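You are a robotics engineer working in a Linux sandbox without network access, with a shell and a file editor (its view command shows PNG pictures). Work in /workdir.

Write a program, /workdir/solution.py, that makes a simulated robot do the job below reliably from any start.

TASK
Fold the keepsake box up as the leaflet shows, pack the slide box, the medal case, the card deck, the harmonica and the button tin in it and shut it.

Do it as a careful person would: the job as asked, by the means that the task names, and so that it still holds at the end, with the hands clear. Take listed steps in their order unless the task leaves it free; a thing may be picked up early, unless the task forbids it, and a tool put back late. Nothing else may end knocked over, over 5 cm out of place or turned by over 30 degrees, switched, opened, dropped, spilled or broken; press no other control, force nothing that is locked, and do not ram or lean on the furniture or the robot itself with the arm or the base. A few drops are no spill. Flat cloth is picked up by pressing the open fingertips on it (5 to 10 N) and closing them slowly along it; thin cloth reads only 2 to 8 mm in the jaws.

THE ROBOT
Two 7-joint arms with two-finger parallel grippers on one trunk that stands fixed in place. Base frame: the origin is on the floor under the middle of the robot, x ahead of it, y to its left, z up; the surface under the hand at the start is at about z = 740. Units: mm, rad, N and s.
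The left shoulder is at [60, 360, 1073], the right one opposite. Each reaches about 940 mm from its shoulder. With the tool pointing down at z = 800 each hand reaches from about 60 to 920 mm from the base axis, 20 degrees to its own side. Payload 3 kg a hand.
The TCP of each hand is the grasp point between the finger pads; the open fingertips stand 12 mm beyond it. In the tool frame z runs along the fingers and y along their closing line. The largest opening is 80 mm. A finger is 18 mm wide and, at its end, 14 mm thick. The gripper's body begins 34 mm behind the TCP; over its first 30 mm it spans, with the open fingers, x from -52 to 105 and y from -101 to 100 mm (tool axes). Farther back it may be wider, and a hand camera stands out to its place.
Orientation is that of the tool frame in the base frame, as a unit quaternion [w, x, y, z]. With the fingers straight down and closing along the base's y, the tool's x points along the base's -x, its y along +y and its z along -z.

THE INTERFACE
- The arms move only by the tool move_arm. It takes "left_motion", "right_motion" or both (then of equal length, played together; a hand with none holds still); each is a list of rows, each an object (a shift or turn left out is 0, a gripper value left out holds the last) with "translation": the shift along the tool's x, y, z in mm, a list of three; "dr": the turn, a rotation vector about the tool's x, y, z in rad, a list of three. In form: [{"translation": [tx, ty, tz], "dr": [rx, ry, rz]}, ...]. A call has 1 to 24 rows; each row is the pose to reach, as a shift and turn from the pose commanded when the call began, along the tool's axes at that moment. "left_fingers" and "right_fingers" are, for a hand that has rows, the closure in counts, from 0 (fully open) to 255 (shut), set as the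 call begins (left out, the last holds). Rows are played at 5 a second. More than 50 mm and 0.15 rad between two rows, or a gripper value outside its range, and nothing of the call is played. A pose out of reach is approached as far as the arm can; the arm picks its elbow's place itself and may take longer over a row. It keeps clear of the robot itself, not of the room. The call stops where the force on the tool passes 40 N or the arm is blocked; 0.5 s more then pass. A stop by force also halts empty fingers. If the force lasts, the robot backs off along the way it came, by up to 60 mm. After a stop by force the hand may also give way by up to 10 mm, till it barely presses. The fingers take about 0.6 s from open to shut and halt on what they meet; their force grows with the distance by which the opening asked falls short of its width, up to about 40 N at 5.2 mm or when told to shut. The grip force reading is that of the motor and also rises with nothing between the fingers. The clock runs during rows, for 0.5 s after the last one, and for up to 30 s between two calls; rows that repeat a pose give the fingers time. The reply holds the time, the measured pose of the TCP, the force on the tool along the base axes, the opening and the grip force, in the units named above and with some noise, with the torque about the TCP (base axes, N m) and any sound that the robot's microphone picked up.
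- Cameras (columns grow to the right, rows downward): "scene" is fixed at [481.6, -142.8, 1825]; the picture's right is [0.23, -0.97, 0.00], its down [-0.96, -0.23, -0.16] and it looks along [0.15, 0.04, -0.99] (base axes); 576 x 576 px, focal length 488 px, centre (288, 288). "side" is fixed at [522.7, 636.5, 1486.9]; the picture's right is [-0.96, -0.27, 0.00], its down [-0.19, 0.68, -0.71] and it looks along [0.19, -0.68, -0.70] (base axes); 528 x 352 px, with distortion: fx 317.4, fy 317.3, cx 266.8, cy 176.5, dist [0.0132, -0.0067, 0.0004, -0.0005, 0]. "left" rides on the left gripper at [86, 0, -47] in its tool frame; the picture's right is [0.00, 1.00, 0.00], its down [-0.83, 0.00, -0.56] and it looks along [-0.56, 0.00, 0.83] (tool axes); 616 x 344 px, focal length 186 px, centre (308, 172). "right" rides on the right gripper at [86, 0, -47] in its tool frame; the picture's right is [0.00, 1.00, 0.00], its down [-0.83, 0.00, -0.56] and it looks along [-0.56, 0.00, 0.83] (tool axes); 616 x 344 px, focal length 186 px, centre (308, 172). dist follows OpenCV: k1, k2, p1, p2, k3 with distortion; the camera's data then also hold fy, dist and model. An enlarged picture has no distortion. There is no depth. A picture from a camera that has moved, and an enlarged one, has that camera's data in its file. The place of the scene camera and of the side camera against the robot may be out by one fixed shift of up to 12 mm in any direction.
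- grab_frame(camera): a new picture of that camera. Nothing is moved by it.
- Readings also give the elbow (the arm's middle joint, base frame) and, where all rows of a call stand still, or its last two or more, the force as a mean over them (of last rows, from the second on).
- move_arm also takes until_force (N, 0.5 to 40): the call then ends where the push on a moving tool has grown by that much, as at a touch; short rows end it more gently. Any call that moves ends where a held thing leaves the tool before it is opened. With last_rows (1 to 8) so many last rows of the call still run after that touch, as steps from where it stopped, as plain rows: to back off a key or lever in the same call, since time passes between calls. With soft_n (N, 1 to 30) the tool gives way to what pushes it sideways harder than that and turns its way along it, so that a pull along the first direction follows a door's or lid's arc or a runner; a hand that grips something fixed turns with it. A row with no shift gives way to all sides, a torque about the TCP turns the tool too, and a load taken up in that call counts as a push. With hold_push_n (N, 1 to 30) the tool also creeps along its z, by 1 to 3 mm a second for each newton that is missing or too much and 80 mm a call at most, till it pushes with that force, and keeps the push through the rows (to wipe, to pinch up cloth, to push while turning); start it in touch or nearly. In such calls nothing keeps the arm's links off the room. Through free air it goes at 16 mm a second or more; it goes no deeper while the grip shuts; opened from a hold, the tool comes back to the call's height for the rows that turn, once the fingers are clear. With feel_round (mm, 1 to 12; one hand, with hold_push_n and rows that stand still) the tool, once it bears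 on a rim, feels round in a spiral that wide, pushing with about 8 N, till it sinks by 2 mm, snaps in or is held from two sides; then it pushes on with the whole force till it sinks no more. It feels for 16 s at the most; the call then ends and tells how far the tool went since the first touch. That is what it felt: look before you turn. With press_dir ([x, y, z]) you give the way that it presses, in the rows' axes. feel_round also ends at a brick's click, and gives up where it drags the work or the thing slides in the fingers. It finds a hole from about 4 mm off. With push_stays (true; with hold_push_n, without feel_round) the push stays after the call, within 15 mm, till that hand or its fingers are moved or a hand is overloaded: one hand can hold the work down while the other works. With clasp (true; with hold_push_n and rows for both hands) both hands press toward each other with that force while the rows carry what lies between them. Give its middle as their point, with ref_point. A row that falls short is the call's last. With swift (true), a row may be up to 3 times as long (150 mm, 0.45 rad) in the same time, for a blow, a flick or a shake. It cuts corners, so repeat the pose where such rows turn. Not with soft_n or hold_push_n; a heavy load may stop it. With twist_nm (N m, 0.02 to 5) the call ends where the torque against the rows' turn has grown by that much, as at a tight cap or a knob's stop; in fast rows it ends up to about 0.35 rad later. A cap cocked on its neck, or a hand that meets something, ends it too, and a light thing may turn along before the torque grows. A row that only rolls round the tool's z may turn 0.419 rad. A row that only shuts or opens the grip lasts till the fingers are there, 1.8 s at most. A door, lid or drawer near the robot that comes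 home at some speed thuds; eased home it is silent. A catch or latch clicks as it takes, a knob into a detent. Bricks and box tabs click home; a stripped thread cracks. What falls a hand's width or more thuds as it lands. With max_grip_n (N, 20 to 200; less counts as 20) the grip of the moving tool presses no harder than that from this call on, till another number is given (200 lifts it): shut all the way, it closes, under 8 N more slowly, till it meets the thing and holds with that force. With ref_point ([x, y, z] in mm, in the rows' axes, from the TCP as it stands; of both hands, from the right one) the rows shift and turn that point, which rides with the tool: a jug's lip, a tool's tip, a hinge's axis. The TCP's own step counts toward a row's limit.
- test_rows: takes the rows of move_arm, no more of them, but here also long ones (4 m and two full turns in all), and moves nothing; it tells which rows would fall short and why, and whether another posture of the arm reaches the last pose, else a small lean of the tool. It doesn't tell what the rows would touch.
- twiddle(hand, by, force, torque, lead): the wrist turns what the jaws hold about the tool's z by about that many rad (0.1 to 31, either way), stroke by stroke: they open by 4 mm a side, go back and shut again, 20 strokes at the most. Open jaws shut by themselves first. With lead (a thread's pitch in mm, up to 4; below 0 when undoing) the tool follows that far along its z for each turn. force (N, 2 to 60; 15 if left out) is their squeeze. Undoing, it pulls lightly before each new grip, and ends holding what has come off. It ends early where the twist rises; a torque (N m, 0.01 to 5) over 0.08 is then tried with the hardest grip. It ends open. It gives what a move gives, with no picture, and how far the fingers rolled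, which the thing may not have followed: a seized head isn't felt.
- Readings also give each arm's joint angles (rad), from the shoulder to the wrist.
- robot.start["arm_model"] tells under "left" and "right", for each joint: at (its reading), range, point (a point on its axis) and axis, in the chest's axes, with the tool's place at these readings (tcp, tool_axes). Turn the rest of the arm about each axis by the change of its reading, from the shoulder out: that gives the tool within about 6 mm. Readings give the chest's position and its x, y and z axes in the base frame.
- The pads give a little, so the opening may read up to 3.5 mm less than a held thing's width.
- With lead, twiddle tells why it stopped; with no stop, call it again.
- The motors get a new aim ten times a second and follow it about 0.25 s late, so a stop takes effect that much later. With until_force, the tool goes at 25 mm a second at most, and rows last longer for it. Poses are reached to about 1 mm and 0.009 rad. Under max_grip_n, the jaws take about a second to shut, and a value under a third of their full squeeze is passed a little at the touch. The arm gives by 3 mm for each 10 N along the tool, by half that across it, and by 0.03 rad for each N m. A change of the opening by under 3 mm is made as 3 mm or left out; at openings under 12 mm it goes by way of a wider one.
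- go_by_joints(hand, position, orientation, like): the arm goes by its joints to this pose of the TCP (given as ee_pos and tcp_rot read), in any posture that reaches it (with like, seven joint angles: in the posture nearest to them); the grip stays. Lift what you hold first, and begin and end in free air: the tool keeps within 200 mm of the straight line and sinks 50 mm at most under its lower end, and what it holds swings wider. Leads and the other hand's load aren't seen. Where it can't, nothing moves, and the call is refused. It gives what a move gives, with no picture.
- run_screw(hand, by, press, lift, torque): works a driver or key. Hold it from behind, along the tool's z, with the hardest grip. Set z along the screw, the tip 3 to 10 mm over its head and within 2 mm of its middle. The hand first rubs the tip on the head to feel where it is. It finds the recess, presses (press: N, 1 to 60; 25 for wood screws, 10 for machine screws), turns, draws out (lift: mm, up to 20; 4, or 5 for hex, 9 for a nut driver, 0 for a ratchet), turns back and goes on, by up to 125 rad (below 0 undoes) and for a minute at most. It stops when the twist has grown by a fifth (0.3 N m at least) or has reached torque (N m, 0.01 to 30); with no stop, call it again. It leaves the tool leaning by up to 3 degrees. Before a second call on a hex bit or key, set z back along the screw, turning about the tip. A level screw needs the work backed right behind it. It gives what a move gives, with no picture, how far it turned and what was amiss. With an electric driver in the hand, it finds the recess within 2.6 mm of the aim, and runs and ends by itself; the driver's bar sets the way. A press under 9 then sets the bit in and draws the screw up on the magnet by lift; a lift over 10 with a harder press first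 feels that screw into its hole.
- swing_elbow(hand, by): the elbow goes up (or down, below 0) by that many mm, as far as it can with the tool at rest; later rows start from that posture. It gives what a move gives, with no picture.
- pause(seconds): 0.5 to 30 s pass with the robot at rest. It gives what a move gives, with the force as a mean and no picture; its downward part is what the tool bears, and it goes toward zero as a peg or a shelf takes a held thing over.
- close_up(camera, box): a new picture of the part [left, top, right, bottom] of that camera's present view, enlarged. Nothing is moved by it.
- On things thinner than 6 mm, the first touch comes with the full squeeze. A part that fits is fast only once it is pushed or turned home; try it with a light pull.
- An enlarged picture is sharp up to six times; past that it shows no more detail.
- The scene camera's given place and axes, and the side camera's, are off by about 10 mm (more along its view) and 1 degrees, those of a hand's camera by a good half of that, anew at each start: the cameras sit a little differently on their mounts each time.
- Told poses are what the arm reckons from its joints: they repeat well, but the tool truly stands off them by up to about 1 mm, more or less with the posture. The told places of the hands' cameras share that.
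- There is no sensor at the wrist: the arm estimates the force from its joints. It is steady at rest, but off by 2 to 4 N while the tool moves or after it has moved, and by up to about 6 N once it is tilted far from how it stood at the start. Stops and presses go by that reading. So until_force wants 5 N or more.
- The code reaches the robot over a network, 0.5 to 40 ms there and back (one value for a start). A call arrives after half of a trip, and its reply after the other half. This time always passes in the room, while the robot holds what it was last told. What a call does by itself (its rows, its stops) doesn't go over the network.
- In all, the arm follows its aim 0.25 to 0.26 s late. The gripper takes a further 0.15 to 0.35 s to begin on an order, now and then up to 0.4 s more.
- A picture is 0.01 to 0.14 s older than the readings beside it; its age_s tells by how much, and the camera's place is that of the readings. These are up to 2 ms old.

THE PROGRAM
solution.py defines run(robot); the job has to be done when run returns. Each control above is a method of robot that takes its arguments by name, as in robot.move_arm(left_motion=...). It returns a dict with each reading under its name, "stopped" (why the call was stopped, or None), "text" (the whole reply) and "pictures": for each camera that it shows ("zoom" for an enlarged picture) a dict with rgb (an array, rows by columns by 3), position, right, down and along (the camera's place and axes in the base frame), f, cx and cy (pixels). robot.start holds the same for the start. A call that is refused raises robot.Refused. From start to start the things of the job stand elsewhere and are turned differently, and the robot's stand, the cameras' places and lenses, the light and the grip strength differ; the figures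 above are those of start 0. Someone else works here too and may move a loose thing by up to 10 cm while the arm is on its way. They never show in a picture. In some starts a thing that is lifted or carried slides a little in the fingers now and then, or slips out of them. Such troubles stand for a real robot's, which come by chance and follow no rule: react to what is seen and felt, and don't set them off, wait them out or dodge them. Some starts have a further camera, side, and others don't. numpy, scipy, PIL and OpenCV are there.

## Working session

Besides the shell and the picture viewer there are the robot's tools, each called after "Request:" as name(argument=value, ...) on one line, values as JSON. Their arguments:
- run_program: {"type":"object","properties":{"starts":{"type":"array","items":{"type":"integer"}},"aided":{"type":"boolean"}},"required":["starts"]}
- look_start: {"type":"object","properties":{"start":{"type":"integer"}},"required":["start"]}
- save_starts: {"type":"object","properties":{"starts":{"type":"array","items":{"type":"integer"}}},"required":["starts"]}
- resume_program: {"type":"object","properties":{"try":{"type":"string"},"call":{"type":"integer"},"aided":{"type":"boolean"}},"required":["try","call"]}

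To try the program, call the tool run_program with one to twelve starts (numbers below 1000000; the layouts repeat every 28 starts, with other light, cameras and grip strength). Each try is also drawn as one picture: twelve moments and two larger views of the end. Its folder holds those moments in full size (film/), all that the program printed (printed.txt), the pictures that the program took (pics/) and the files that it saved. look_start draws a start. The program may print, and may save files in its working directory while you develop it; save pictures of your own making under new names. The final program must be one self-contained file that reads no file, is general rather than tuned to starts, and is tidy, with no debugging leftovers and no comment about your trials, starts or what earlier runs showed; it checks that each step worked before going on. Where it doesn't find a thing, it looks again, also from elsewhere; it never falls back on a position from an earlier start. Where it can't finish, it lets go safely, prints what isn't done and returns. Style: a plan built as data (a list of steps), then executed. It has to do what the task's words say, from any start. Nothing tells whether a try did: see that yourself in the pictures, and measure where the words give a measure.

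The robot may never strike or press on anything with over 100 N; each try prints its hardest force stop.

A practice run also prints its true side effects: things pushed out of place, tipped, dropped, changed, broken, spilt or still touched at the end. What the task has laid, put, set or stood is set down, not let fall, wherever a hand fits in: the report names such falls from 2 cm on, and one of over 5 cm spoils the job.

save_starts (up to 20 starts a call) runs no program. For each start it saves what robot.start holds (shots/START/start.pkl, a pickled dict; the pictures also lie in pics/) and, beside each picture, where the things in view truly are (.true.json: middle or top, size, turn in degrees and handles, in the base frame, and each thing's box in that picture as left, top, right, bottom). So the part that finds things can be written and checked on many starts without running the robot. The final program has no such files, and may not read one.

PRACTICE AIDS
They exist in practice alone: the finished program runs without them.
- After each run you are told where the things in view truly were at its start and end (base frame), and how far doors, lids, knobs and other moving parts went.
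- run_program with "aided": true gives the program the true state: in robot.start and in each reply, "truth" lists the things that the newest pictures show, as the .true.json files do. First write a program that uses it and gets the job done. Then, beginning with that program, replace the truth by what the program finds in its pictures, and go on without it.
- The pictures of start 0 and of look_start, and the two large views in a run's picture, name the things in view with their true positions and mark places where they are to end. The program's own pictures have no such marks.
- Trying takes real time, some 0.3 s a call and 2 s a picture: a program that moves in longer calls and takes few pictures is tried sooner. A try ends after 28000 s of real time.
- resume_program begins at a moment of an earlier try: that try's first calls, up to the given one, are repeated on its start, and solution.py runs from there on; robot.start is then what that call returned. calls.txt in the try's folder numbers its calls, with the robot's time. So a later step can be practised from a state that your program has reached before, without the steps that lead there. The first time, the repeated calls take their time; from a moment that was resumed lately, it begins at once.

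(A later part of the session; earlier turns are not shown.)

Request:
run_program(starts=[208,236,264,292,210,211,212,213,214,215,216,217], aided=true)

```text
start 208: the program ran to its end; ended at 1708 s after 1327 calls; force stops 2, the hardest at 42 N; side effects: none; picture: runs/109_start208/film.png
truly, at the start (base frame, mm): keepsake box middle [708.0, 6.0, 741.0], turned -173.0 degrees; slide box middle [570.0, 421.0, 750.0], turned 119.0 degrees; keepsake box inside top [708.0, 4.0, 743.0], turned -173.0 degrees; medal case middle [722.0, 385.0, 750.0], turned 34.0 degrees; card deck middle [524.0, -358.0, 749.0], turned 102.0 degrees; harmonica middle [511.0, -193.0, 749.0], turned 77.0 degrees; button tin middle [907.0, -398.0, 750.0], turned 85.0 degrees; keepsake box right front ear middle [566.0, 122.0, 741.0], turned to -0.0 degrees (shut 90.0, open 0.0); keepsake box inner wall middle [685.0, 194.0, 741.0], turned to 0.0 degrees (shut 90.0, open 0.0); keepsake box wall top middle [688.0, 166.0, 741.0], turned to -0.0 degrees (shut 90.0, open 0.0); keepsake box right lid wing middle [623.0, -269.0, 741.0], turned to 0.0 degrees (shut 90.0, open 0.0); keepsake box front wall middle [692.0, 137.0, 741.0], turned to -0.0 degrees (shut 90.0, open 0.0); keepsake box lid flap middle [754.0, -373.0, 741.0], turned to 0.0 degrees (shut 90.0, open 0.0); keepsake box lid middle [739.0, -252.0, 741.0], turned to 0.0 degrees (shut 90.0, open 0.0); keepsake box right side middle [582.0, -10.0, 741.0], turned to 0.0 degrees (shut 90.0, open 0.0); keepsake box right back ear middle [598.0, -140.0, 741.0], turned to 0.0 degrees (shut 90.0, open 0.0)
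truly, at the end (base frame, mm): keepsake box middle [622.0, 209.0, 741.0], turned 180.0 degrees; slide box middle [661.0, 246.0, 753.0], turned 89.0 degrees; keepsake box inside top [622.0, 208.0, 743.0], turned 180.0 degrees; medal case middle [665.0, 165.0, 753.0], turned -90.0 degrees; card deck middle [584.0, 244.0, 752.0], turned 179.0 degrees; harmonica middle [589.0, 140.0, 752.0], turned 0.0 degrees; button tin middle [580.0, 182.0, 753.0], turned 175.0 degrees; keepsake box right front ear middle [550.0, 313.0, 767.0], turned to 89.6 degrees (shut 90.0, open 0.0); keepsake box right side middle [521.0, 209.0, 767.0], turned to 90.1 degrees (shut 90.0, open 0.0); keepsake box right lid wing middle [526.0, 206.0, 771.0], turned to 92.8 degrees (shut 90.0, open 0.0); keepsake box wall top middle [622.0, 313.0, 793.0], turned to 89.9 degrees (shut 90.0, open 0.0); keepsake box front wall middle [622.0, 316.0, 767.0], turned to 89.4 degrees (shut 90.0, open 0.0); keepsake box inner wall middle [622.0, 309.0, 767.0], turned to 89.3 degrees (shut 90.0, open 0.0); keepsake box lid flap middle [622.0, 305.0, 768.0], turned to 86.5 degrees (shut 90.0, open 0.0); keepsake box lid middle [622.0, 202.0, 791.0], turned to 93.2 degrees (shut 90.0, open 0.0); keepsake box left front ear middle [694.0, 313.0, 767.0], turned to 89.6 degrees (shut 90.0, open 0.0)
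truly, parts that move: keepsake box right front ear turns from 90 (shut) to 0 (open) degrees: -0 at the start, -76.6 to 144.6 on the way, 89.6 at the end; keepsake box inner wall turns from 90 (shut) to 0 (open) degrees: 0 at the start, -0.1 to 99.8 on the way, 89.3 at the end; keepsake box wall top turns from 90 (shut) to 0 (open) degrees: -0 at the start, -0.2 to 98 on the way, 89.9 at the end; keepsake box right lid wing turns from 90 (shut) to 0 (open) degrees: 0 at the start, 0 to 158.8 on the way, 92.8 at the end; keepsake box front wall turns from 90 (shut) to 0 (open) degrees: -0 at the start, -0.1 to 90.6 on the way, 89.4 at the end; keepsake box lid flap turns from 90 (shut) to 0 (open) degrees: 0 at the start, 0 to 106.6 on the way, 86.5 at the end; keepsake box lid turns from 90 (shut) to 0 (open) degrees: 0 at the start, -2.3 to 93.2 on the way, 93.2 at the end; keepsake box right side turns from 90 (shut) to 0 (open) degrees: 0 at the start, 0 to 161.7 on the way, 90.1 at the end
DONE call 1327 t 1708 real 2127

start 236: the program ran to its end; ended at 1916 s after 1448 calls; force stops 5, the hardest at 40 N; side effects: none; picture: runs/109_start236/film.png
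truly, at the start (base frame, mm): keepsake box middle [708.0, 6.0, 741.0], turned -173.0 degrees; slide box middle [570.0, 421.0, 750.0], turned 119.0 degrees; keepsake box inside top [708.0, 4.0, 743.0], turned -173.0 degrees; medal case middle [722.0, 385.0, 750.0], turned 34.0 degrees; card deck middle [524.0, -358.0, 749.0], turned 102.0 degrees; harmonica middle [511.0, -193.0, 749.0], turned 77.0 degrees; button tin middle [907.0, -398.0, 750.0], turned 85.0 degrees; keepsake box right lid wing middle [623.0, -269.0, 741.0], turned to 0.0 degrees (shut 90.0, open 0.0); keepsake box right back ear middle [598.0, -140.0, 741.0], turned to 0.0 degrees (shut 90.0, open 0.0); keepsake box inner wall middle [685.0, 194.0, 741.0], turned to 0.0 degrees (shut 90.0, open 0.0); keepsake box right front ear middle [566.0, 122.0, 741.0], turned to -0.0 degrees (shut 90.0, open 0.0); keepsake box wall top middle [688.0, 166.0, 741.0], turned to -0.0 degrees (shut 90.0, open 0.0); keepsake box lid middle [739.0, -252.0, 741.0], turned to 0.0 degrees (shut 90.0, open 0.0); keepsake box front wall middle [692.0, 137.0, 741.0], turned to -0.0 degrees (shut 90.0, open 0.0); keepsake box back wall middle [724.0, -126.0, 741.0], turned to -0.0 degrees (shut 90.0, open 0.0); keepsake box right side middle [582.0, -10.0, 741.0], turned to 0.0 degrees (shut 90.0, open 0.0)
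truly, at the end (base frame, mm): keepsake box middle [622.0, 207.0, 741.0], turned -180.0 degrees; slide box middle [661.0, 244.0, 753.0], turned 90.0 degrees; keepsake box inside top [622.0, 205.0, 743.0], turned -180.0 degrees; medal case middle [665.0, 164.0, 753.0], turned -90.0 degrees; card deck middle [583.0, 242.0, 752.0], turned 180.0 degrees; harmonica middle [592.0, 138.0, 752.0], turned 0.0 degrees; button tin middle [580.0, 181.0, 753.0], turned 175.0 degrees; keepsake box right front ear middle [549.0, 310.0, 767.0], turned to 89.6 degrees (shut 90.0, open 0.0); keepsake box right side middle [520.0, 207.0, 767.0], turned to 89.6 degrees (shut 90.0, open 0.0); keepsake box right lid wing middle [526.0, 203.0, 771.0], turned to 95.2 degrees (shut 90.0, open 0.0); keepsake box wall top middle [621.0, 311.0, 793.0], turned to 89.3 degrees (shut 90.0, open 0.0); keepsake box front wall middle [621.0, 314.0, 767.0], turned to 89.4 degrees (shut 90.0, open 0.0); keepsake box inner wall middle [621.0, 307.0, 768.0], turned to 89.9 degrees (shut 90.0, open 0.0); keepsake box lid flap middle [621.0, 302.0, 770.0], turned to 86.9 degrees (shut 90.0, open 0.0); keepsake box lid middle [622.0, 200.0, 792.0], turned to 92.9 degrees (shut 90.0, open 0.0); keepsake box left front ear middle [693.0, 311.0, 767.0], turned to 89.6 degrees (shut 90.0, open 0.0)
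truly, parts that move: keepsake box right lid wing turns from 90 (shut) to 0 (open) degrees: 0 at the start, 0 to 163.3 on the way, 95.2 at the end; keepsake box right back ear turns from 90 (shut) to 0 (open) degrees: 0 at the start, -76.4 to 151.2 on the way, 89.4 at the end; keepsake box inner wall turns from 90 (shut) to 0 (open) degrees: 0 at the start, 0 to 100.5 on the way, 89.9 at the end; keepsake box right front ear turns from 90 (shut) to 0 (open) degrees: -0 at the start, -76 to 145.3 on the way, 89.6 at the end; keepsake box wall top turns from 90 (shut) to 0 (open) degrees: -0 at the start, -0.2 to 98.1 on the way, 89.3 at the end; keepsake box lid turns from 90 (shut) to 0 (open) degrees: 0 at the start, -2.1 to 92.9 on the way, 92.9 at the end; keepsake box front wall turns from 90 (shut) to 0 (open) degrees: -0 at the start, -0.1 to 90.6 on the way, 89.4 at the end; keepsake box back wall turns from 90 (shut) to 0 (open) degrees: -0 at the start, -0.1 to 90.5 on the way, 87.6 at the end
DONE call 1448 t 1916 real 2350

start 264: the program ran to its end; ended at 1863 s after 1358 calls; force stops 1, the hardest at 40 N; side effects: none; picture: runs/109_start264/film.png
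truly, at the start (base frame, mm): keepsake box middle [708.0, 6.0, 741.0], turned -173.0 degrees; slide box middle [570.0, 421.0, 750.0], turned 119.0 degrees; keepsake box inside top [708.0, 4.0, 743.0], turned -173.0 degrees; medal case middle [722.0, 385.0, 750.0], turned 34.0 degrees; card deck middle [524.0, -358.0, 749.0], turned 102.0 degrees; harmonica middle [511.0, -193.0, 749.0], turned 77.0 degrees; button tin middle [907.0, -398.0, 750.0], turned 85.0 degrees; keepsake box right lid wing middle [623.0, -269.0, 741.0], turned to 0.0 degrees (shut 90.0, open 0.0); keepsake box lid middle [739.0, -252.0, 741.0], turned to 0.0 degrees (shut 90.0, open 0.0); keepsake box right back ear middle [598.0, -140.0, 741.0], turned to 0.0 degrees (shut 90.0, open 0.0); keepsake box right front ear middle [566.0, 122.0, 741.0], turned to -0.0 degrees (shut 90.0, open 0.0); keepsake box back wall middle [724.0, -126.0, 741.0], turned to -0.0 degrees (shut 90.0, open 0.0); keepsake box lid flap middle [754.0, -373.0, 741.0], turned to 0.0 degrees (shut 90.0, open 0.0); keepsake box inner wall middle [685.0, 194.0, 741.0], turned to 0.0 degrees (shut 90.0, open 0.0); keepsake box wall top middle [688.0, 166.0, 741.0], turned to -0.0 degrees (shut 90.0, open 0.0); keepsake box front wall middle [692.0, 137.0, 741.0], turned to -0.0 degrees (shut 90.0, open 0.0)
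truly, at the end (base frame, mm): keepsake box middle [621.0, 215.0, 741.0], turned -179.0 degrees; slide box middle [660.0, 253.0, 753.0], turned 91.0 degrees; keepsake box inside top [621.0, 214.0, 743.0], turned -179.0 degrees; medal case middle [665.0, 175.0, 753.0], turned -90.0 degrees; card deck middle [580.0, 248.0, 752.0], turned -180.0 degrees; harmonica middle [588.0, 145.0, 752.0], turned 1.0 degrees; button tin middle [581.0, 188.0, 753.0], turned 174.0 degrees; keepsake box right front ear middle [546.0, 318.0, 767.0], turned to 89.6 degrees (shut 90.0, open 0.0); keepsake box right side middle [519.0, 214.0, 767.0], turned to 89.5 degrees (shut 90.0, open 0.0); keepsake box right lid wing middle [525.0, 210.0, 771.0], turned to 94.7 degrees (shut 90.0, open 0.0); keepsake box wall top middle [619.0, 319.0, 793.0], turned to 90.2 degrees (shut 90.0, open 0.0); keepsake box front wall middle [619.0, 322.0, 767.0], turned to 89.4 degrees (shut 90.0, open 0.0); keepsake box lid flap middle [619.0, 311.0, 770.0], turned to 86.8 degrees (shut 90.0, open 0.0); keepsake box inner wall middle [619.0, 315.0, 767.0], turned to 89.0 degrees (shut 90.0, open 0.0); keepsake box lid middle [621.0, 208.0, 792.0], turned to 92.9 degrees (shut 90.0, open 0.0); keepsake box left front ear middle [691.0, 320.0, 767.0], turned to 89.6 degrees (shut 90.0, open 0.0)
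truly, parts that move: keepsake box right lid wing turns from 90 (shut) to 0 (open) degrees: 0 at the start, 0 to 162.5 on the way, 94.7 at the end; keepsake box lid turns from 90 (shut) to 0 (open) degrees: 0 at the start, -2.3 to 92.9 on the way, 92.9 at the end; keepsake box right back ear turns from 90 (shut) to 0 (open) degrees: 0 at the start, -75.3 to 150.5 on the way, 89.4 at the end; keepsake box right front ear turns from 90 (shut) to 0 (open) degrees: -0 at the start, -74.8 to 142.5 on the way, 89.6 at the end; keepsake box back wall turns from 90 (shut) to 0 (open) degrees: -0 at the start, -0.3 to 90.5 on the way, 87.6 at the end; keepsake box lid flap turns from 90 (shut) to 0 (open) degrees: 0 at the start, 0 to 106 on the way, 86.8 at the end; keepsake box inner wall turns from 90 (shut) to 0 (open) degrees: 0 at the start, -5.6 to 100.4 on the way, 89 at the end; keepsake box wall top turns from 90 (shut) to 0 (open) degrees: -0 at the start, -0.2 to 106.2 on the way, 90.2 at the end
DONE call 1358 t 1863 real 2321

start 292: the program ran to its end; ended at 2033 s after 1476 calls; force stops 2, the hardest at 40 N; side effects: none; picture: runs/109_start292/film.png
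truly, at the start (base frame, mm): keepsake box middle [708.0, 6.0, 741.0], turned -173.0 degrees; slide box middle [570.0, 421.0, 750.0], turned 119.0 degrees; keepsake box inside top [708.0, 4.0, 743.0], turned -173.0 degrees; medal case middle [722.0, 385.0, 750.0], turned 34.0 degrees; card deck middle [524.0, -358.0, 749.0], turned 102.0 degrees; harmonica middle [511.0, -193.0, 749.0], turned 77.0 degrees; button tin middle [907.0, -398.0, 750.0], turned 85.0 degrees; keepsake box right front ear middle [566.0, 122.0, 741.0], turned to -0.0 degrees (shut 90.0, open 0.0); keepsake box inner wall middle [685.0, 194.0, 741.0], turned to 0.0 degrees (shut 90.0, open 0.0); keepsake box wall top middle [688.0, 166.0, 741.0], turned to -0.0 degrees (shut 90.0, open 0.0); keepsake box front wall middle [692.0, 137.0, 741.0], turned to -0.0 degrees (shut 90.0, open 0.0); keepsake box right lid wing middle [623.0, -269.0, 741.0], turned to 0.0 degrees (shut 90.0, open 0.0); keepsake box right side middle [582.0, -10.0, 741.0], turned to 0.0 degrees (shut 90.0, open 0.0); keepsake box left front ear middle [818.0, 152.0, 741.0], turned to -0.0 degrees (shut 90.0, open 0.0); keepsake box right back ear middle [598.0, -140.0, 741.0], turned to 0.0 degrees (shut 90.0, open 0.0); keepsake box lid middle [739.0, -252.0, 741.0], turned to 0.0 degrees (shut 90.0, open 0.0)
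truly, at the end (base frame, mm): keepsake box middle [620.0, 209.0, 741.0], turned 180.0 degrees; slide box middle [660.0, 245.0, 753.0], turned 89.0 degrees; keepsake box inside top [620.0, 207.0, 743.0], turned 180.0 degrees; medal case middle [664.0, 165.0, 753.0], turned -90.0 degrees; card deck middle [582.0, 242.0, 752.0], turned 179.0 degrees; harmonica middle [587.0, 141.0, 752.0], turned 0.0 degrees; button tin middle [579.0, 182.0, 753.0], turned 175.0 degrees; keepsake box right front ear middle [548.0, 312.0, 767.0], turned to 89.6 degrees (shut 90.0, open 0.0); keepsake box right side middle [519.0, 209.0, 767.0], turned to 89.6 degrees (shut 90.0, open 0.0); keepsake box right lid wing middle [525.0, 205.0, 771.0], turned to 95.2 degrees (shut 90.0, open 0.0); keepsake box wall top middle [621.0, 312.0, 793.0], turned to 90.4 degrees (shut 90.0, open 0.0); keepsake box front wall middle [621.0, 316.0, 767.0], turned to 89.4 degrees (shut 90.0, open 0.0); keepsake box inner wall middle [621.0, 308.0, 767.0], turned to 88.8 degrees (shut 90.0, open 0.0); keepsake box lid flap middle [621.0, 304.0, 769.0], turned to 86.8 degrees (shut 90.0, open 0.0); keepsake box lid middle [620.0, 202.0, 792.0], turned to 93.0 degrees (shut 90.0, open 0.0); keepsake box left front ear middle [693.0, 312.0, 767.0], turned to 89.6 degrees (shut 90.0, open 0.0)
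truly, parts that move: keepsake box right front ear turns from 90 (shut) to 0 (open) degrees: -0 at the start, -76.4 to 145.4 on the way, 89.6 at the end; keepsake box inner wall turns from 90 (shut) to 0 (open) degrees: 0 at the start, -5.8 to 100.6 on the way, 88.8 at the end; keepsake box wall top turns from 90 (shut) to 0 (open) degrees: -0 at the start, -0.2 to 102.6 on the way, 90.4 at the end; keepsake box front wall turns from 90 (shut) to 0 (open) degrees: -0 at the start, -0.1 to 90.5 on the way, 89.4 at the end; keepsake box right lid wing turns from 90 (shut) to 0 (open) degrees: 0 at the start, 0 to 163.3 on the way, 95.2 at the end; keepsake box right side turns from 90 (shut) to 0 (open) degrees: 0 at the start, 0 to 161.7 on the way, 89.6 at the end; keepsake box left front ear turns from 90 (shut) to 0 (open) degrees: -0 at the start, -78.4 to 145.1 on the way, 89.6 at the end; keepsake box right back ear turns from 90 (shut) to 0 (open) degrees: 0 at the start, -76.9 to 149.9 on the way, 89.4 at the end
DONE call 1476 t 2033 real 2535

start 210: the program ran to its end; ended at 1972 s after 1500 calls; force stops 4, the hardest at 43 N; side effects: none; picture: runs/109_start210/film.png
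truly, at the start (base frame, mm): keepsake box middle [668.0, -116.0, 741.0], turned 13.0 degrees; slide box middle [597.0, 376.0, 750.0], turned 9.0 degrees; keepsake box inside top [668.0, -114.0, 743.0], turned 13.0 degrees; medal case middle [707.0, 365.0, 750.0], turned -75.0 degrees; card deck middle [542.0, -477.0, 749.0], turned -50.0 degrees; harmonica middle [780.0, -373.0, 749.0], turned -4.0 degrees; button tin middle [845.0, -484.0, 750.0], turned 66.0 degrees; keepsake box left lid wing middle [493.0, 113.0, 741.0], turned to 0.0 degrees (shut 90.0, open 0.0); keepsake box lid middle [608.0, 137.0, 741.0], turned to 0.0 degrees (shut 90.0, open 0.0); keepsake box left back ear middle [514.0, -17.0, 741.0], turned to 0.0 degrees (shut 90.0, open 0.0); keepsake box left front ear middle [575.0, -274.0, 741.0], turned to -0.0 degrees (shut 90.0, open 0.0); keepsake box lid flap middle [580.0, 256.0, 741.0], turned to 0.0 degrees (shut 90.0, open 0.0); keepsake box back wall middle [637.0, 13.0, 741.0], turned to -0.0 degrees (shut 90.0, open 0.0); keepsake box left side middle [544.0, -145.0, 741.0], turned to 0.0 degrees (shut 90.0, open 0.0); keepsake box right lid wing middle [721.0, 167.0, 741.0], turned to 0.0 degrees (shut 90.0, open 0.0); keepsake box inner wall middle [712.0, -300.0, 741.0], turned to 0.0 degrees (shut 90.0, open 0.0)
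truly, at the end (base frame, mm): keepsake box middle [622.0, -214.0, 741.0], turned 0.0 degrees; slide box middle [658.0, -253.0, 753.0], turned -90.0 degrees; keepsake box inside top [622.0, -212.0, 743.0], turned 0.0 degrees; medal case middle [664.0, -172.0, 753.0], turned -90.0 degrees; card deck middle [582.0, -249.0, 752.0], turned 0.0 degrees; harmonica middle [588.0, -145.0, 752.0], turned 0.0 degrees; button tin middle [580.0, -189.0, 753.0], turned 144.0 degrees; keepsake box left front ear middle [549.0, -317.0, 767.0], turned to 89.6 degrees (shut 90.0, open 0.0); keepsake box left side middle [520.0, -214.0, 767.0], turned to 90.4 degrees (shut 90.0, open 0.0); keepsake box left lid wing middle [527.0, -210.0, 771.0], turned to 96.8 degrees (shut 90.0, open 0.0); keepsake box wall top middle [621.0, -318.0, 793.0], turned to 89.7 degrees (shut 90.0, open 0.0); keepsake box front wall middle [621.0, -321.0, 767.0], turned to 89.4 degrees (shut 90.0, open 0.0); keepsake box inner wall middle [621.0, -314.0, 767.0], turned to 89.5 degrees (shut 90.0, open 0.0); keepsake box lid flap middle [621.0, -309.0, 769.0], turned to 86.7 degrees (shut 90.0, open 0.0); keepsake box lid middle [622.0, -207.0, 791.0], turned to 93.0 degrees (shut 90.0, open 0.0); keepsake box right front ear middle [694.0, -318.0, 767.0], turned to 89.6 degrees (shut 90.0, open 0.0)
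truly, parts that move: keepsake box left lid wing turns from 90 (shut) to 0 (open) degrees: 0 at the start, 0 to 163.1 on the way, 96.8 at the end; keepsake box lid turns from 90 (shut) to 0 (open) degrees: 0 at the start, -2.3 to 93 on the way, 93 at the end; keepsake box left back ear turns from 90 (shut) to 0 (open) degrees: 0 at the start, -77.6 to 151.7 on the way, 89.5 at the end; keepsake box left front ear turns from 90 (shut) to 0 (open) degrees: -0 at the start, -77.1 to 144.2 on the way, 89.6 at the end; keepsake box lid flap turns from 90 (shut) to 0 (open) degrees: 0 at the start, 0 to 104.2 on the way, 86.7 at the end; keepsake box back wall turns from 90 (shut) to 0 (open) degrees: -0 at the start, -0.4 to 90.5 on the way, 87.6 at the end; keepsake box left side turns from 90 (shut) to 0 (open) degrees: 0 at the start, 0 to 161.9 on the way, 90.4 at the end; keepsake box right lid wing turns from 90 (shut) to 0 (open) degrees: 0 at the start, 0 to 165 on the way, 96.5 at the end
DONE call 1500 t 1972 real 2436

start 211: the program ran to its end; ended at 1736 s after 1224 calls; force stops 1, the hardest at 40 N; side effects: none; picture: runs/109_start211/film.png
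truly, at the start (base frame, mm): keepsake box middle [617.0, 0.0, 741.0], turned -22.0 degrees; slide box middle [531.0, 534.0, 750.0], turned 41.0 degrees; keepsake box inside top [617.0, 2.0, 743.0], turned -22.0 degrees; medal case middle [771.0, 550.0, 750.0], turned 56.0 degrees; card deck middle [522.0, -268.0, 749.0], turned 85.0 degrees; harmonica middle [660.0, -382.0, 749.0], turned 82.0 degrees; button tin middle [883.0, -272.0, 750.0], turned 12.0 degrees; keepsake box left back ear middle [549.0, 170.0, 741.0], turned to 0.0 degrees (shut 90.0, open 0.0); keepsake box left lid wing middle [607.0, 288.0, 741.0], turned to 0.0 degrees (shut 90.0, open 0.0); keepsake box right front ear middle [684.0, -171.0, 741.0], turned to -0.0 degrees (shut 90.0, open 0.0); keepsake box back wall middle [667.0, 122.0, 741.0], turned to -0.0 degrees (shut 90.0, open 0.0); keepsake box lid middle [715.0, 240.0, 741.0], turned to 0.0 degrees (shut 90.0, open 0.0); keepsake box wall top middle [556.0, -149.0, 741.0], turned to -0.0 degrees (shut 90.0, open 0.0); keepsake box inner wall middle [545.0, -176.0, 741.0], turned to 0.0 degrees (shut 90.0, open 0.0); keepsake box front wall middle [567.0, -123.0, 741.0], turned to -0.0 degrees (shut 90.0, open 0.0); keepsake box left side middle [499.0, 48.0, 741.0], turned to 0.0 degrees (shut 90.0, open 0.0)
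truly, at the end (base frame, mm): keepsake box middle [621.0, -212.0, 741.0], turned 0.0 degrees; slide box middle [661.0, -248.0, 753.0], turned -90.0 degrees; keepsake box inside top [621.0, -210.0, 743.0], turned 0.0 degrees; medal case middle [664.0, -170.0, 753.0], turned -90.0 degrees; card deck middle [582.0, -245.0, 752.0], turned 0.0 degrees; harmonica middle [590.0, -141.0, 752.0], turned -1.0 degrees; button tin middle [582.0, -185.0, 753.0], turned 101.0 degrees; keepsake box left front ear middle [548.0, -315.0, 767.0], turned to 89.6 degrees (shut 90.0, open 0.0); keepsake box left side middle [519.0, -212.0, 767.0], turned to 89.3 degrees (shut 90.0, open 0.0); keepsake box left lid wing middle [526.0, -208.0, 772.0], turned to 93.9 degrees (shut 90.0, open 0.0); keepsake box wall top middle [621.0, -316.0, 793.0], turned to 89.3 degrees (shut 90.0, open 0.0); keepsake box front wall middle [621.0, -319.0, 767.0], turned to 89.4 degrees (shut 90.0, open 0.0); keepsake box lid flap middle [621.0, -307.0, 771.0], turned to 87.1 degrees (shut 90.0, open 0.0); keepsake box inner wall middle [621.0, -312.0, 768.0], turned to 89.9 degrees (shut 90.0, open 0.0); keepsake box lid middle [621.0, -205.0, 792.0], turned to 92.6 degrees (shut 90.0, open 0.0); keepsake box right front ear middle [693.0, -316.0, 767.0], turned to 89.6 degrees (shut 90.0, open 0.0)
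truly, parts that move: keepsake box left back ear turns from 90 (shut) to 0 (open) degrees: 0 at the start, -77.5 to 153 on the way, 89.5 at the end; keepsake box left lid wing turns from 90 (shut) to 0 (open) degrees: 0 at the start, 0 to 160.7 on the way, 93.9 at the end; keepsake box right front ear turns from 90 (shut) to 0 (open) degrees: -0 at the start, -77.2 to 145.6 on the way, 89.6 at the end; keepsake box back wall turns from 90 (shut) to 0 (open) degrees: -0 at the start, -0.2 to 90.5 on the way, 87.6 at the end; keepsake box lid turns from 90 (shut) to 0 (open) degrees: 0 at the start, -2.2 to 92.6 on the way, 92.6 at the end; keepsake box wall top turns from 90 (shut) to 0 (open) degrees: -0 at the start, -0.2 to 105 on the way, 89.3 at the end; keepsake box inner wall turns from 90 (shut) to 0 (open) degrees: 0 at the start, -5.8 to 108.5 on the way, 89.9 at the end; keepsake box front wall turns from 90 (shut) to 0 (open) degrees: -0 at the start, -0.1 to 90.5 on the way, 89.4 at the end
DONE call 1224 t 1736 real 2194

start 212: the program ran to its end; ended at 1743 s after 1305 calls; force stops 1, the hardest at 41 N; side effects: none; picture: runs/109_start212/film.png
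truly, at the start (base frame, mm): keepsake box middle [633.0, -56.0, 741.0], turned 3.0 degrees; slide box middle [754.0, 427.0, 750.0], turned -132.0 degrees; keepsake box inside top [633.0, -54.0, 743.0], turned 3.0 degrees; medal case middle [927.0, 351.0, 750.0], turned 178.0 degrees; card deck middle [560.0, -491.0, 749.0], turned 23.0 degrees; harmonica middle [731.0, -436.0, 749.0], turned -93.0 degrees; button tin middle [825.0, -321.0, 750.0], turned 111.0 degrees; keepsake box left back ear middle [498.0, 68.0, 741.0], turned to 0.0 degrees (shut 90.0, open 0.0); keepsake box left lid wing middle [500.0, 200.0, 741.0], turned to 0.0 degrees (shut 90.0, open 0.0); keepsake box back wall middle [625.0, 76.0, 741.0], turned to -0.0 degrees (shut 90.0, open 0.0); keepsake box lid middle [617.0, 203.0, 741.0], turned to 0.0 degrees (shut 90.0, open 0.0); keepsake box left side middle [506.0, -63.0, 741.0], turned to -0.0 degrees (shut 90.0, open 0.0); keepsake box lid flap middle [610.0, 325.0, 741.0], turned to 0.0 degrees (shut 90.0, open 0.0); keepsake box right lid wing middle [734.0, 213.0, 741.0], turned to 0.0 degrees (shut 90.0, open 0.0); keepsake box right back ear middle [752.0, 83.0, 741.0], turned to 0.0 degrees (shut 90.0, open 0.0); keepsake box left front ear middle [514.0, -196.0, 741.0], turned to -0.0 degrees (shut 90.0, open 0.0)
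truly, at the end (base frame, mm): keepsake box middle [622.0, -215.0, 741.0], turned 0.0 degrees; slide box middle [663.0, -254.0, 753.0], turned 90.0 degrees; keepsake box inside top [622.0, -214.0, 743.0], turned 0.0 degrees; medal case middle [667.0, -173.0, 753.0], turned 90.0 degrees; card deck middle [584.0, -251.0, 752.0], turned -1.0 degrees; harmonica middle [590.0, -146.0, 752.0], turned -180.0 degrees; button tin middle [583.0, -190.0, 753.0], turned -159.0 degrees; keepsake box left front ear middle [549.0, -318.0, 767.0], turned to 89.6 degrees (shut 90.0, open 0.0); keepsake box left side middle [521.0, -215.0, 767.0], turned to 89.9 degrees (shut 90.0, open 0.0); keepsake box left lid wing middle [527.0, -211.0, 771.0], turned to 94.2 degrees (shut 90.0, open 0.0); keepsake box wall top middle [622.0, -319.0, 793.0], turned to 89.7 degrees (shut 90.0, open 0.0); keepsake box front wall middle [622.0, -322.0, 767.0], turned to 89.4 degrees (shut 90.0, open 0.0); keepsake box lid flap middle [622.0, -311.0, 770.0], turned to 86.8 degrees (shut 90.0, open 0.0); keepsake box inner wall middle [622.0, -315.0, 767.0], turned to 89.5 degrees (shut 90.0, open 0.0); keepsake box lid middle [623.0, -208.0, 792.0], turned to 92.9 degrees (shut 90.0, open 0.0); keepsake box right front ear middle [694.0, -319.0, 767.0], turned to 89.6 degrees (shut 90.0, open 0.0)
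truly, parts that move: keepsake box left back ear turns from 90 (shut) to 0 (open) degrees: 0 at the start, -76.8 to 150 on the way, 89.5 at the end; keepsake box left lid wing turns from 90 (shut) to 0 (open) degrees: 0 at the start, 0 to 161.6 on the way, 94.2 at the end; keepsake box back wall turns from 90 (shut) to 0 (open) degrees: -0 at the start, -0.2 to 90.5 on the way, 87.6 at the end; keepsake box lid turns from 90 (shut) to 0 (open) degrees: 0 at the start, -2 to 92.9 on the way, 92.9 at the end; keepsake box left side turns from 90 (shut) to 0 (open) degrees: -0 at the start, -0 to 161.7 on the way, 89.9 at the end; keepsake box lid flap turns from 90 (shut) to 0 (open) degrees: 0 at the start, 0 to 108.8 on the way, 86.8 at the end; keepsake box right lid wing turns from 90 (shut) to 0 (open) degrees: 0 at the start, 0 to 162.3 on the way, 94.6 at the end; keepsake box right back ear turns from 90 (shut) to 0 (open) degrees: 0 at the start, -77.5 to 153.2 on the way, 89.5 at the end
DONE call 1305 t 1743 real 2176

start 213: the program ran to its end; ended at 1604 s after 1226 calls; force stops 2, the hardest at 44 N; side effects: none; picture: runs/109_start213/film.png
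truly, at the start (base frame, mm): keepsake box middle [672.0, 3.0, 741.0], turned 13.0 degrees; slide box middle [758.0, 425.0, 750.0], turned 2.0 degrees; keepsake box inside top [672.0, 5.0, 743.0], turned 13.0 degrees; medal case middle [803.0, 548.0, 750.0], turned 124.0 degrees; card deck middle [572.0, -395.0, 749.0], turned 29.0 degrees; harmonica middle [783.0, -348.0, 749.0], turned -54.0 degrees; button tin middle [644.0, -269.0, 750.0], turned -52.0 degrees; keepsake box left front ear middle [577.0, -154.0, 741.0], turned to -0.0 degrees (shut 90.0, open 0.0); keepsake box lid middle [615.0, 256.0, 741.0], turned to 0.0 degrees (shut 90.0, open 0.0); keepsake box lid flap middle [588.0, 375.0, 741.0], turned to 0.0 degrees (shut 90.0, open 0.0); keepsake box left side middle [548.0, -25.0, 741.0], turned to 0.0 degrees (shut 90.0, open 0.0); keepsake box wall top middle [707.0, -154.0, 741.0], turned to -0.0 degrees (shut 90.0, open 0.0); keepsake box inner wall middle [714.0, -182.0, 741.0], turned to 0.0 degrees (shut 90.0, open 0.0); keepsake box front wall middle [701.0, -126.0, 741.0], turned to -0.0 degrees (shut 90.0, open 0.0); keepsake box left lid wing middle [500.0, 233.0, 741.0], turned to 0.0 degrees (shut 90.0, open 0.0); keepsake box right lid wing middle [728.0, 285.0, 741.0], turned to 0.0 degrees (shut 90.0, open 0.0)
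truly, at the end (base frame, mm): keepsake box middle [621.0, -211.0, 741.0], turned -1.0 degrees; slide box middle [660.0, -249.0, 753.0], turned -91.0 degrees; keepsake box inside top [621.0, -210.0, 743.0], turned -1.0 degrees; medal case middle [665.0, -168.0, 753.0], turned 89.0 degrees; card deck middle [582.0, -247.0, 752.0], turned -1.0 degrees; harmonica middle [588.0, -142.0, 752.0], turned -1.0 degrees; button tin middle [581.0, -185.0, 753.0], turned 37.0 degrees; keepsake box left front ear middle [547.0, -314.0, 767.0], turned to 89.6 degrees (shut 90.0, open 0.0); keepsake box left side middle [519.0, -210.0, 767.0], turned to 89.6 degrees (shut 90.0, open 0.0); keepsake box left lid wing middle [525.0, -206.0, 771.0], turned to 93.9 degrees (shut 90.0, open 0.0); keepsake box wall top middle [619.0, -315.0, 793.0], turned to 89.0 degrees (shut 90.0, open 0.0); keepsake box front wall middle [619.0, -318.0, 767.0], turned to 89.4 degrees (shut 90.0, open 0.0); keepsake box inner wall middle [619.0, -311.0, 768.0], turned to 90.2 degrees (shut 90.0, open 0.0); keepsake box lid flap middle [619.0, -306.0, 769.0], turned to 86.6 degrees (shut 90.0, open 0.0); keepsake box lid middle [621.0, -204.0, 791.0], turned to 93.1 degrees (shut 90.0, open 0.0); keepsake box right front ear middle [691.0, -316.0, 767.0], turned to 89.6 degrees (shut 90.0, open 0.0)
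truly, parts that move: keepsake box left front ear turns from 90 (shut) to 0 (open) degrees: -0 at the start, -76.9 to 143.7 on the way, 89.6 at the end; keepsake box lid turns from 90 (shut) to 0 (open) degrees: 0 at the start, -2.2 to 93.1 on the way, 93.1 at the end; keepsake box lid flap turns from 90 (shut) to 0 (open) degrees: 0 at the start, 0 to 110.6 on the way, 86.6 at the end; keepsake box left side turns from 90 (shut) to 0 (open) degrees: 0 at the start, 0 to 161.9 on the way, 89.6 at the end; keepsake box wall top turns from 90 (shut) to 0 (open) degrees: -0 at the start, -0.2 to 101 on the way, 89 at the end; keepsake box inner wall turns from 90 (shut) to 0 (open) degrees: 0 at the start, -5.8 to 109.8 on the way, 90.2 at the end; keepsake box front wall turns from 90 (shut) to 0 (open) degrees: -0 at the start, -0.1 to 90.5 on the way, 89.4 at the end; keepsake box left lid wing turns from 90 (shut) to 0 (open) degrees: 0 at the start, 0 to 161 on the way, 93.9 at the end
DONE call 1226 t 1604 real 2010

start 214: the program ran to its end; ended at 1642 s after 1272 calls; force stops 3, the hardest at 45 N; side effects: none; picture: runs/109_start214/film.png
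truly, at the start (base frame, mm): keepsake box middle [656.0, -96.0, 741.0], turned 15.0 degrees; slide box middle [623.0, 404.0, 750.0], turned -120.0 degrees; keepsake box inside top [655.0, -95.0, 743.0], turned 15.0 degrees; medal case middle [736.0, 318.0, 750.0], turned -107.0 degrees; card deck middle [668.0, -475.0, 749.0], turned 94.0 degrees; harmonica middle [855.0, -394.0, 749.0], turned 158.0 degrees; button tin middle [874.0, -294.0, 750.0], turned 177.0 degrees; keepsake box lid middle [590.0, 154.0, 741.0], turned to 0.0 degrees (shut 90.0, open 0.0); keepsake box left lid wing middle [475.0, 128.0, 741.0], turned to 0.0 degrees (shut 90.0, open 0.0); keepsake box left front ear middle [567.0, -257.0, 741.0], turned to -0.0 degrees (shut 90.0, open 0.0); keepsake box back wall middle [622.0, 31.0, 741.0], turned to -0.0 degrees (shut 90.0, open 0.0); keepsake box left side middle [533.0, -129.0, 741.0], turned to 0.0 degrees (shut 90.0, open 0.0); keepsake box left back ear middle [499.0, -2.0, 741.0], turned to 0.0 degrees (shut 90.0, open 0.0); keepsake box lid flap middle [558.0, 273.0, 741.0], turned to 0.0 degrees (shut 90.0, open 0.0); keepsake box right lid wing middle [702.0, 188.0, 741.0], turned to 0.0 degrees (shut 90.0, open 0.0); keepsake box front wall middle [690.0, -224.0, 741.0], turned to -0.0 degrees (shut 90.0, open 0.0)
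truly, at the end (base frame, mm): keepsake box middle [621.0, -215.0, 741.0], turned 0.0 degrees; slide box middle [660.0, -253.0, 753.0], turned 90.0 degrees; medal case middle [665.0, -169.0, 753.0], turned 90.0 degrees; card deck middle [582.0, -251.0, 752.0], turned 0.0 degrees; harmonica middle [588.0, -146.0, 752.0], turned 180.0 degrees; button tin middle [581.0, -190.0, 753.0], turned -93.0 degrees; keepsake box left front ear middle [548.0, -319.0, 767.0], turned to 89.6 degrees (shut 90.0, open 0.0); keepsake box left side middle [519.0, -215.0, 767.0], turned to 89.4 degrees (shut 90.0, open 0.0); keepsake box left lid wing middle [525.0, -212.0, 772.0], turned to 94.5 degrees (shut 90.0, open 0.0); keepsake box wall top middle [621.0, -319.0, 793.0], turned to 89.6 degrees (shut 90.0, open 0.0); keepsake box front wall middle [621.0, -322.0, 767.0], turned to 89.4 degrees (shut 90.0, open 0.0); keepsake box lid flap middle [621.0, -310.0, 770.0], turned to 86.9 degrees (shut 90.0, open 0.0); keepsake box inner wall middle [621.0, -315.0, 767.0], turned to 89.6 degrees (shut 90.0, open 0.0); keepsake box lid middle [621.0, -208.0, 792.0], turned to 92.8 degrees (shut 90.0, open 0.0); keepsake box right front ear middle [693.0, -319.0, 767.0], turned to 89.6 degrees (shut 90.0, open 0.0); keepsake box left back ear middle [548.0, -112.0, 767.0], turned to 89.4 degrees (shut 90.0, open 0.0)
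truly, parts that move: keepsake box lid turns from 90 (shut) to 0 (open) degrees: 0 at the start, -2 to 92.8 on the way, 92.8 at the end; keepsake box left lid wing turns from 90 (shut) to 0 (open) degrees: 0 at the start, 0 to 162.3 on the way, 94.5 at the end; keepsake box left front ear turns from 90 (shut) to 0 (open) degrees: -0 at the start, -75.7 to 142.6 on the way, 89.6 at the end; keepsake box back wall turns from 90 (shut) to 0 (open) degrees: -0 at the start, -0.3 to 90.5 on the way, 87.6 at the end; keepsake box left side turns from 90 (shut) to 0 (open) degrees: 0 at the start, 0 to 161.5 on the way, 89.4 at the end; keepsake box left back ear turns from 90 (shut) to 0 (open) degrees: 0 at the start, -76.2 to 149.4 on the way, 89.4 at the end; keepsake box lid flap turns from 90 (shut) to 0 (open) degrees: 0 at the start, 0 to 108 on the way, 86.9 at the end; keepsake box right lid wing turns from 90 (shut) to 0 (open) degrees: 0 at the start, 0 to 160 on the way, 93.5 at the end
DONE call 1272 t 1642 real 2043

start 215: the program ran to its end; ended at 1749 s after 1256 calls; force stops 0; side effects: none; picture: runs/109_start215/film.png
truly, at the start (base frame, mm): keepsake box middle [669.0, 17.0, 741.0], turned 19.0 degrees; slide box middle [633.0, 573.0, 750.0], turned 114.0 degrees; keepsake box inside top [669.0, 18.0, 743.0], turned 19.0 degrees; medal case middle [645.0, 448.0, 750.0], turned -9.0 degrees; card deck middle [589.0, -385.0, 749.0], turned -129.0 degrees; harmonica middle [889.0, -252.0, 749.0], turned -114.0 degrees; button tin middle [733.0, -322.0, 750.0], turned -139.0 degrees; keepsake box left front ear middle [592.0, -150.0, 741.0], turned to -0.0 degrees (shut 90.0, open 0.0); keepsake box left lid wing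 middle [472.0, 227.0, 741.0], turned to 0.0 degrees (shut 90.0, open 0.0); keepsake box lid middle [584.0, 262.0, 741.0], turned to 0.0 degrees (shut 90.0, open 0.0); keepsake box left side middle [549.0, -25.0, 741.0], turned to 0.0 degrees (shut 90.0, open 0.0); keepsake box lid flap middle [544.0, 378.0, 741.0], turned to 0.0 degrees (shut 90.0, open 0.0); keepsake box back wall middle [626.0, 142.0, 741.0], turned to -0.0 degrees (shut 90.0, open 0.0); keepsake box left back ear middle [506.0, 100.0, 741.0], turned to 0.0 degrees (shut 90.0, open 0.0); keepsake box right lid wing middle [694.0, 303.0, 741.0], turned to 0.0 degrees (shut 90.0, open 0.0); keepsake box front wall middle [712.0, -108.0, 741.0], turned to -0.0 degrees (shut 90.0, open 0.0)
truly, at the end (base frame, mm): keepsake box middle [618.0, -216.0, 741.0], turned -1.0 degrees; slide box middle [658.0, -256.0, 753.0], turned 89.0 degrees; keepsake box inside top [618.0, -214.0, 743.0], turned -1.0 degrees; medal case middle [663.0, -172.0, 753.0], turned -90.0 degrees; card deck middle [579.0, -250.0, 752.0], turned 179.0 degrees; harmonica middle [586.0, -145.0, 752.0], turned 179.0 degrees; button tin middle [580.0, -190.0, 753.0], turned -50.0 degrees; keepsake box left front ear middle [544.0, -318.0, 767.0], turned to 89.6 degrees (shut 90.0, open 0.0); keepsake box left side middle [517.0, -214.0, 767.0], turned to 89.3 degrees (shut 90.0, open 0.0); keepsake box left lid wing middle [523.0, -211.0, 771.0], turned to 95.6 degrees (shut 90.0, open 0.0); keepsake box wall top middle [617.0, -320.0, 793.0], turned to 89.2 degrees (shut 90.0, open 0.0); keepsake box front wall middle [617.0, -323.0, 767.0], turned to 89.4 degrees (shut 90.0, open 0.0); keepsake box inner wall middle [617.0,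 -316.0, 768.0], turned to 90.0 degrees (shut 90.0, open 0.0); keepsake box lid flap middle [617.0, -311.0, 769.0], turned to 86.8 degrees (shut 90.0, open 0.0); keepsake box lid middle [618.0, -209.0, 791.0], turned to 93.0 degrees (shut 90.0, open 0.0); keepsake box right front ear middle [689.0, -321.0, 767.0], turned to 89.6 degrees (shut 90.0, open 0.0)
truly, parts that move: keepsake box left front ear turns from 90 (shut) to 0 (open) degrees: -0 at the start, -75.9 to 142.7 on the way, 89.6 at the end; keepsake box left lid wing turns from 90 (shut) to 0 (open) degrees: 0 at the start, 0 to 164.5 on the way, 95.6 at the end; keepsake box lid turns from 90 (shut) to 0 (open) degrees: 0 at the start, -2 to 93 on the way, 93 at the end; keepsake box left side turns from 90 (shut) to 0 (open) degrees: 0 at the start, 0 to 161.6 on the way, 89.3 at the end; keepsake box lid flap turns from 90 (shut) to 0 (open) degrees: 0 at the start, 0 to 110.6 on the way, 86.8 at the end; keepsake box back wall turns from 90 (shut) to 0 (open) degrees: -0 at the start, -0.5 to 90.5 on the way, 87.6 at the end; keepsake box left back ear turns from 90 (shut) to 0 (open) degrees: 0 at the start, -76.3 to 149.1 on the way, 89.5 at the end; keepsake box right lid wing turns from 90 (shut) to 0 (open) degrees: 0 at the start, 0 to 162.3 on the way, 94.8 at the end
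DONE call 1256 t 1749 real 2238

start 216: the program ran to its end; ended at 1822 s after 1300 calls; force stops 2, the hardest at 40 N; side effects: none; picture: runs/109_start216/film.png
truly, at the start (base frame, mm): keepsake box middle [629.0, -232.0, 741.0], turned -8.0 degrees; slide box middle [582.0, 439.0, 750.0], turned 102.0 degrees; keepsake box inside top [629.0, -231.0, 743.0], turned -8.0 degrees; medal case middle [635.0, 335.0, 750.0], turned 8.0 degrees; card deck middle [551.0, -575.0, 749.0], turned 148.0 degrees; harmonica middle [937.0, -375.0, 749.0], turned 48.0 degrees; button tin middle [750.0, -513.0, 750.0], turned 141.0 degrees; keepsake box left lid wing middle [548.0, 44.0, 741.0], turned to 0.0 degrees (shut 90.0, open 0.0); keepsake box left back ear middle [520.0, -85.0, 741.0], turned to 0.0 degrees (shut 90.0, open 0.0); keepsake box left front ear middle [485.0, -347.0, 741.0], turned to -0.0 degrees (shut 90.0, open 0.0); keepsake box lid middle [663.0, 25.0, 741.0], turned to 0.0 degrees (shut 90.0, open 0.0); keepsake box lid flap middle [680.0, 146.0, 741.0], turned to 0.0 degrees (shut 90.0, open 0.0); keepsake box left side middle [503.0, -215.0, 741.0], turned to 0.0 degrees (shut 90.0, open 0.0); keepsake box wall top middle [607.0, -392.0, 741.0], turned to -0.0 degrees (shut 90.0, open 0.0); keepsake box front wall middle [611.0, -364.0, 741.0], turned to -0.0 degrees (shut 90.0, open 0.0); keepsake box back wall middle [646.0, -101.0, 741.0], turned to -0.0 degrees (shut 90.0, open 0.0)
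truly, at the end (base frame, mm): keepsake box middle [619.0, -208.0, 741.0], turned 0.0 degrees; slide box middle [659.0, -246.0, 753.0], turned 90.0 degrees; keepsake box inside top [619.0, -207.0, 743.0], turned 0.0 degrees; medal case middle [662.0, -164.0, 753.0], turned -90.0 degrees; card deck middle [579.0, -244.0, 752.0], turned -179.0 degrees; harmonica middle [588.0, -138.0, 752.0], turned 0.0 degrees; button tin middle [579.0, -184.0, 753.0], turned -128.0 degrees; keepsake box left front ear middle [547.0, -312.0, 767.0], turned to 89.6 degrees (shut 90.0, open 0.0); keepsake box left side middle [517.0, -209.0, 767.0], turned to 89.7 degrees (shut 90.0, open 0.0); keepsake box left lid wing middle [523.0, -205.0, 771.0], turned to 94.2 degrees (shut 90.0, open 0.0); keepsake box wall top middle [619.0, -312.0, 793.0], turned to 89.4 degrees (shut 90.0, open 0.0); keepsake box front wall middle [619.0, -315.0, 767.0], turned to 89.4 degrees (shut 90.0, open 0.0); keepsake box inner wall middle [619.0, -308.0, 768.0], turned to 89.8 degrees (shut 90.0, open 0.0); keepsake box lid flap middle [619.0, -304.0, 770.0], turned to 86.9 degrees (shut 90.0, open 0.0); keepsake box lid middle [619.0, -201.0, 792.0], turned to 92.9 degrees (shut 90.0, open 0.0); keepsake box right front ear middle [691.0, -311.0, 767.0], turned to 89.6 degrees (shut 90.0, open 0.0)
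truly, parts that move: keepsake box left lid wing turns from 90 (shut) to 0 (open) degrees: 0 at the start, 0 to 161.3 on the way, 94.2 at the end; keepsake box left back ear turns from 90 (shut) to 0 (open) degrees: 0 at the start, -74.9 to 148.4 on the way, 89.4 at the end; keepsake box left front ear turns from 90 (shut) to 0 (open) degrees: -0 at the start, -74.5 to 142.9 on the way, 89.6 at the end; keepsake box lid turns from 90 (shut) to 0 (open) degrees: 0 at the start, -2.2 to 92.9 on the way, 92.9 at the end; keepsake box lid flap turns from 90 (shut) to 0 (open) degrees: 0 at the start, 0 to 111 on the way, 86.9 at the end; keepsake box left side turns from 90 (shut) to 0 (open) degrees: 0 at the start, 0 to 161.1 on the way, 89.7 at the end; keepsake box wall top turns from 90 (shut) to 0 (open) degrees: -0 at the start, -0.2 to 102.5 on the way, 89.4 at the end; keepsake box front wall turns from 90 (shut) to 0 (open) degrees: -0 at the start, -0.1 to 90.5 on the way, 89.4 at the end
DONE call 1300 t 1822 real 2310

start 217: the program ran to its end; ended at 1820 s after 1339 calls; force stops 3, the hardest at 44 N; side effects: none; picture: runs/109_start217/film.png
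truly, at the start (base frame, mm): keepsake box middle [650.0, -139.0, 741.0], turned 14.0 degrees; slide box middle [600.0, 352.0, 750.0], turned -162.0 degrees; keepsake box inside top [649.0, -137.0, 743.0], turned 14.0 degrees; medal case middle [768.0, 265.0, 750.0], turned 150.0 degrees; card deck middle [574.0, -488.0, 749.0], turned 89.0 degrees; harmonica middle [670.0, -592.0, 749.0], turned 148.0 degrees; button tin middle [845.0, -459.0, 750.0], turned 157.0 degrees; keepsake box left front ear middle [559.0, -299.0, 741.0], turned to -0.0 degrees (shut 90.0, open 0.0); keepsake box left side middle [526.0, -170.0, 741.0], turned to 0.0 degrees (shut 90.0, open 0.0); keepsake box left lid wing middle [472.0, 87.0, 741.0], turned to 0.0 degrees (shut 90.0, open 0.0); keepsake box left back ear middle [495.0, -42.0, 741.0], turned to 0.0 degrees (shut 90.0, open 0.0); keepsake box lid middle [587.0, 112.0, 741.0], turned to 0.0 degrees (shut 90.0, open 0.0); keepsake box back wall middle [618.0, -11.0, 741.0], turned to -0.0 degrees (shut 90.0, open 0.0); keepsake box front wall middle [682.0, -267.0, 741.0], turned to -0.0 degrees (shut 90.0, open 0.0); keepsake box wall top middle [689.0, -295.0, 741.0], turned to -0.0 degrees (shut 90.0, open 0.0); keepsake box inner wall middle [696.0, -323.0, 741.0], turned to 0.0 degrees (shut 90.0, open 0.0)
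truly, at the end (base frame, mm): keepsake box middle [619.0, -207.0, 741.0], turned 0.0 degrees; slide box middle [661.0, -246.0, 753.0], turned 90.0 degrees; keepsake box inside top [619.0, -206.0, 743.0], turned 0.0 degrees; medal case middle [663.0, -166.0, 753.0], turned 91.0 degrees; card deck middle [580.0, -244.0, 752.0], turned -1.0 degrees; harmonica middle [588.0, -138.0, 752.0], turned -180.0 degrees; button tin middle [580.0, -183.0, 753.0], turned -113.0 degrees; keepsake box left front ear middle [546.0, -311.0, 767.0], turned to 89.6 degrees (shut 90.0, open 0.0); keepsake box left side middle [517.0, -208.0, 767.0], turned to 89.3 degrees (shut 90.0, open 0.0); keepsake box left lid wing middle [523.0, -204.0, 771.0], turned to 94.3 degrees (shut 90.0, open 0.0); keepsake box wall top middle [619.0, -311.0, 793.0], turned to 90.2 degrees (shut 90.0, open 0.0); keepsake box front wall middle [619.0, -314.0, 767.0], turned to 89.4 degrees (shut 90.0, open 0.0); keepsake box inner wall middle [619.0, -307.0, 767.0], turned to 89.0 degrees (shut 90.0, open 0.0); keepsake box lid flap middle [619.0, -303.0, 769.0], turned to 86.7 degrees (shut 90.0, open 0.0); keepsake box lid middle [619.0, -200.0, 791.0], turned to 93.0 degrees (shut 90.0, open 0.0); keepsake box right front ear middle [691.0, -311.0, 767.0], turned to 89.6 degrees (shut 90.0, open 0.0)
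truly, parts that move: keepsake box left front ear turns from 90 (shut) to 0 (open) degrees: -0 at the start, -76.9 to 144 on the way, 89.6 at the end; keepsake box left side turns from 90 (shut) to 0 (open) degrees: 0 at the start, 0 to 161.9 on the way, 89.3 at the end; keepsake box left lid wing turns from 90 (shut) to 0 (open) degrees: 0 at the start, 0 to 161.7 on the way, 94.3 at the end; keepsake box left back ear turns from 90 (shut) to 0 (open) degrees: 0 at the start, -77.3 to 151 on the way, 89.5 at the end; keepsake box lid turns from 90 (shut) to 0 (open) degrees: 0 at the start, -2.2 to 93 on the way, 93 at the end; keepsake box back wall turns from 90 (shut) to 0 (open) degrees: -0 at the start, -0.2 to 90.5 on the way, 87.6 at the end; keepsake box front wall turns from 90 (shut) to 0 (open) degrees: -0 at the start, -0.1 to 90.6 on the way, 89.4 at the end; keepsake box wall top turns from 90 (shut) to 0 (open) degrees: -0 at the start, -0.2 to 105.6 on the way, 90.2 at the end
DONE call 1339 t 1820 real 2224
```

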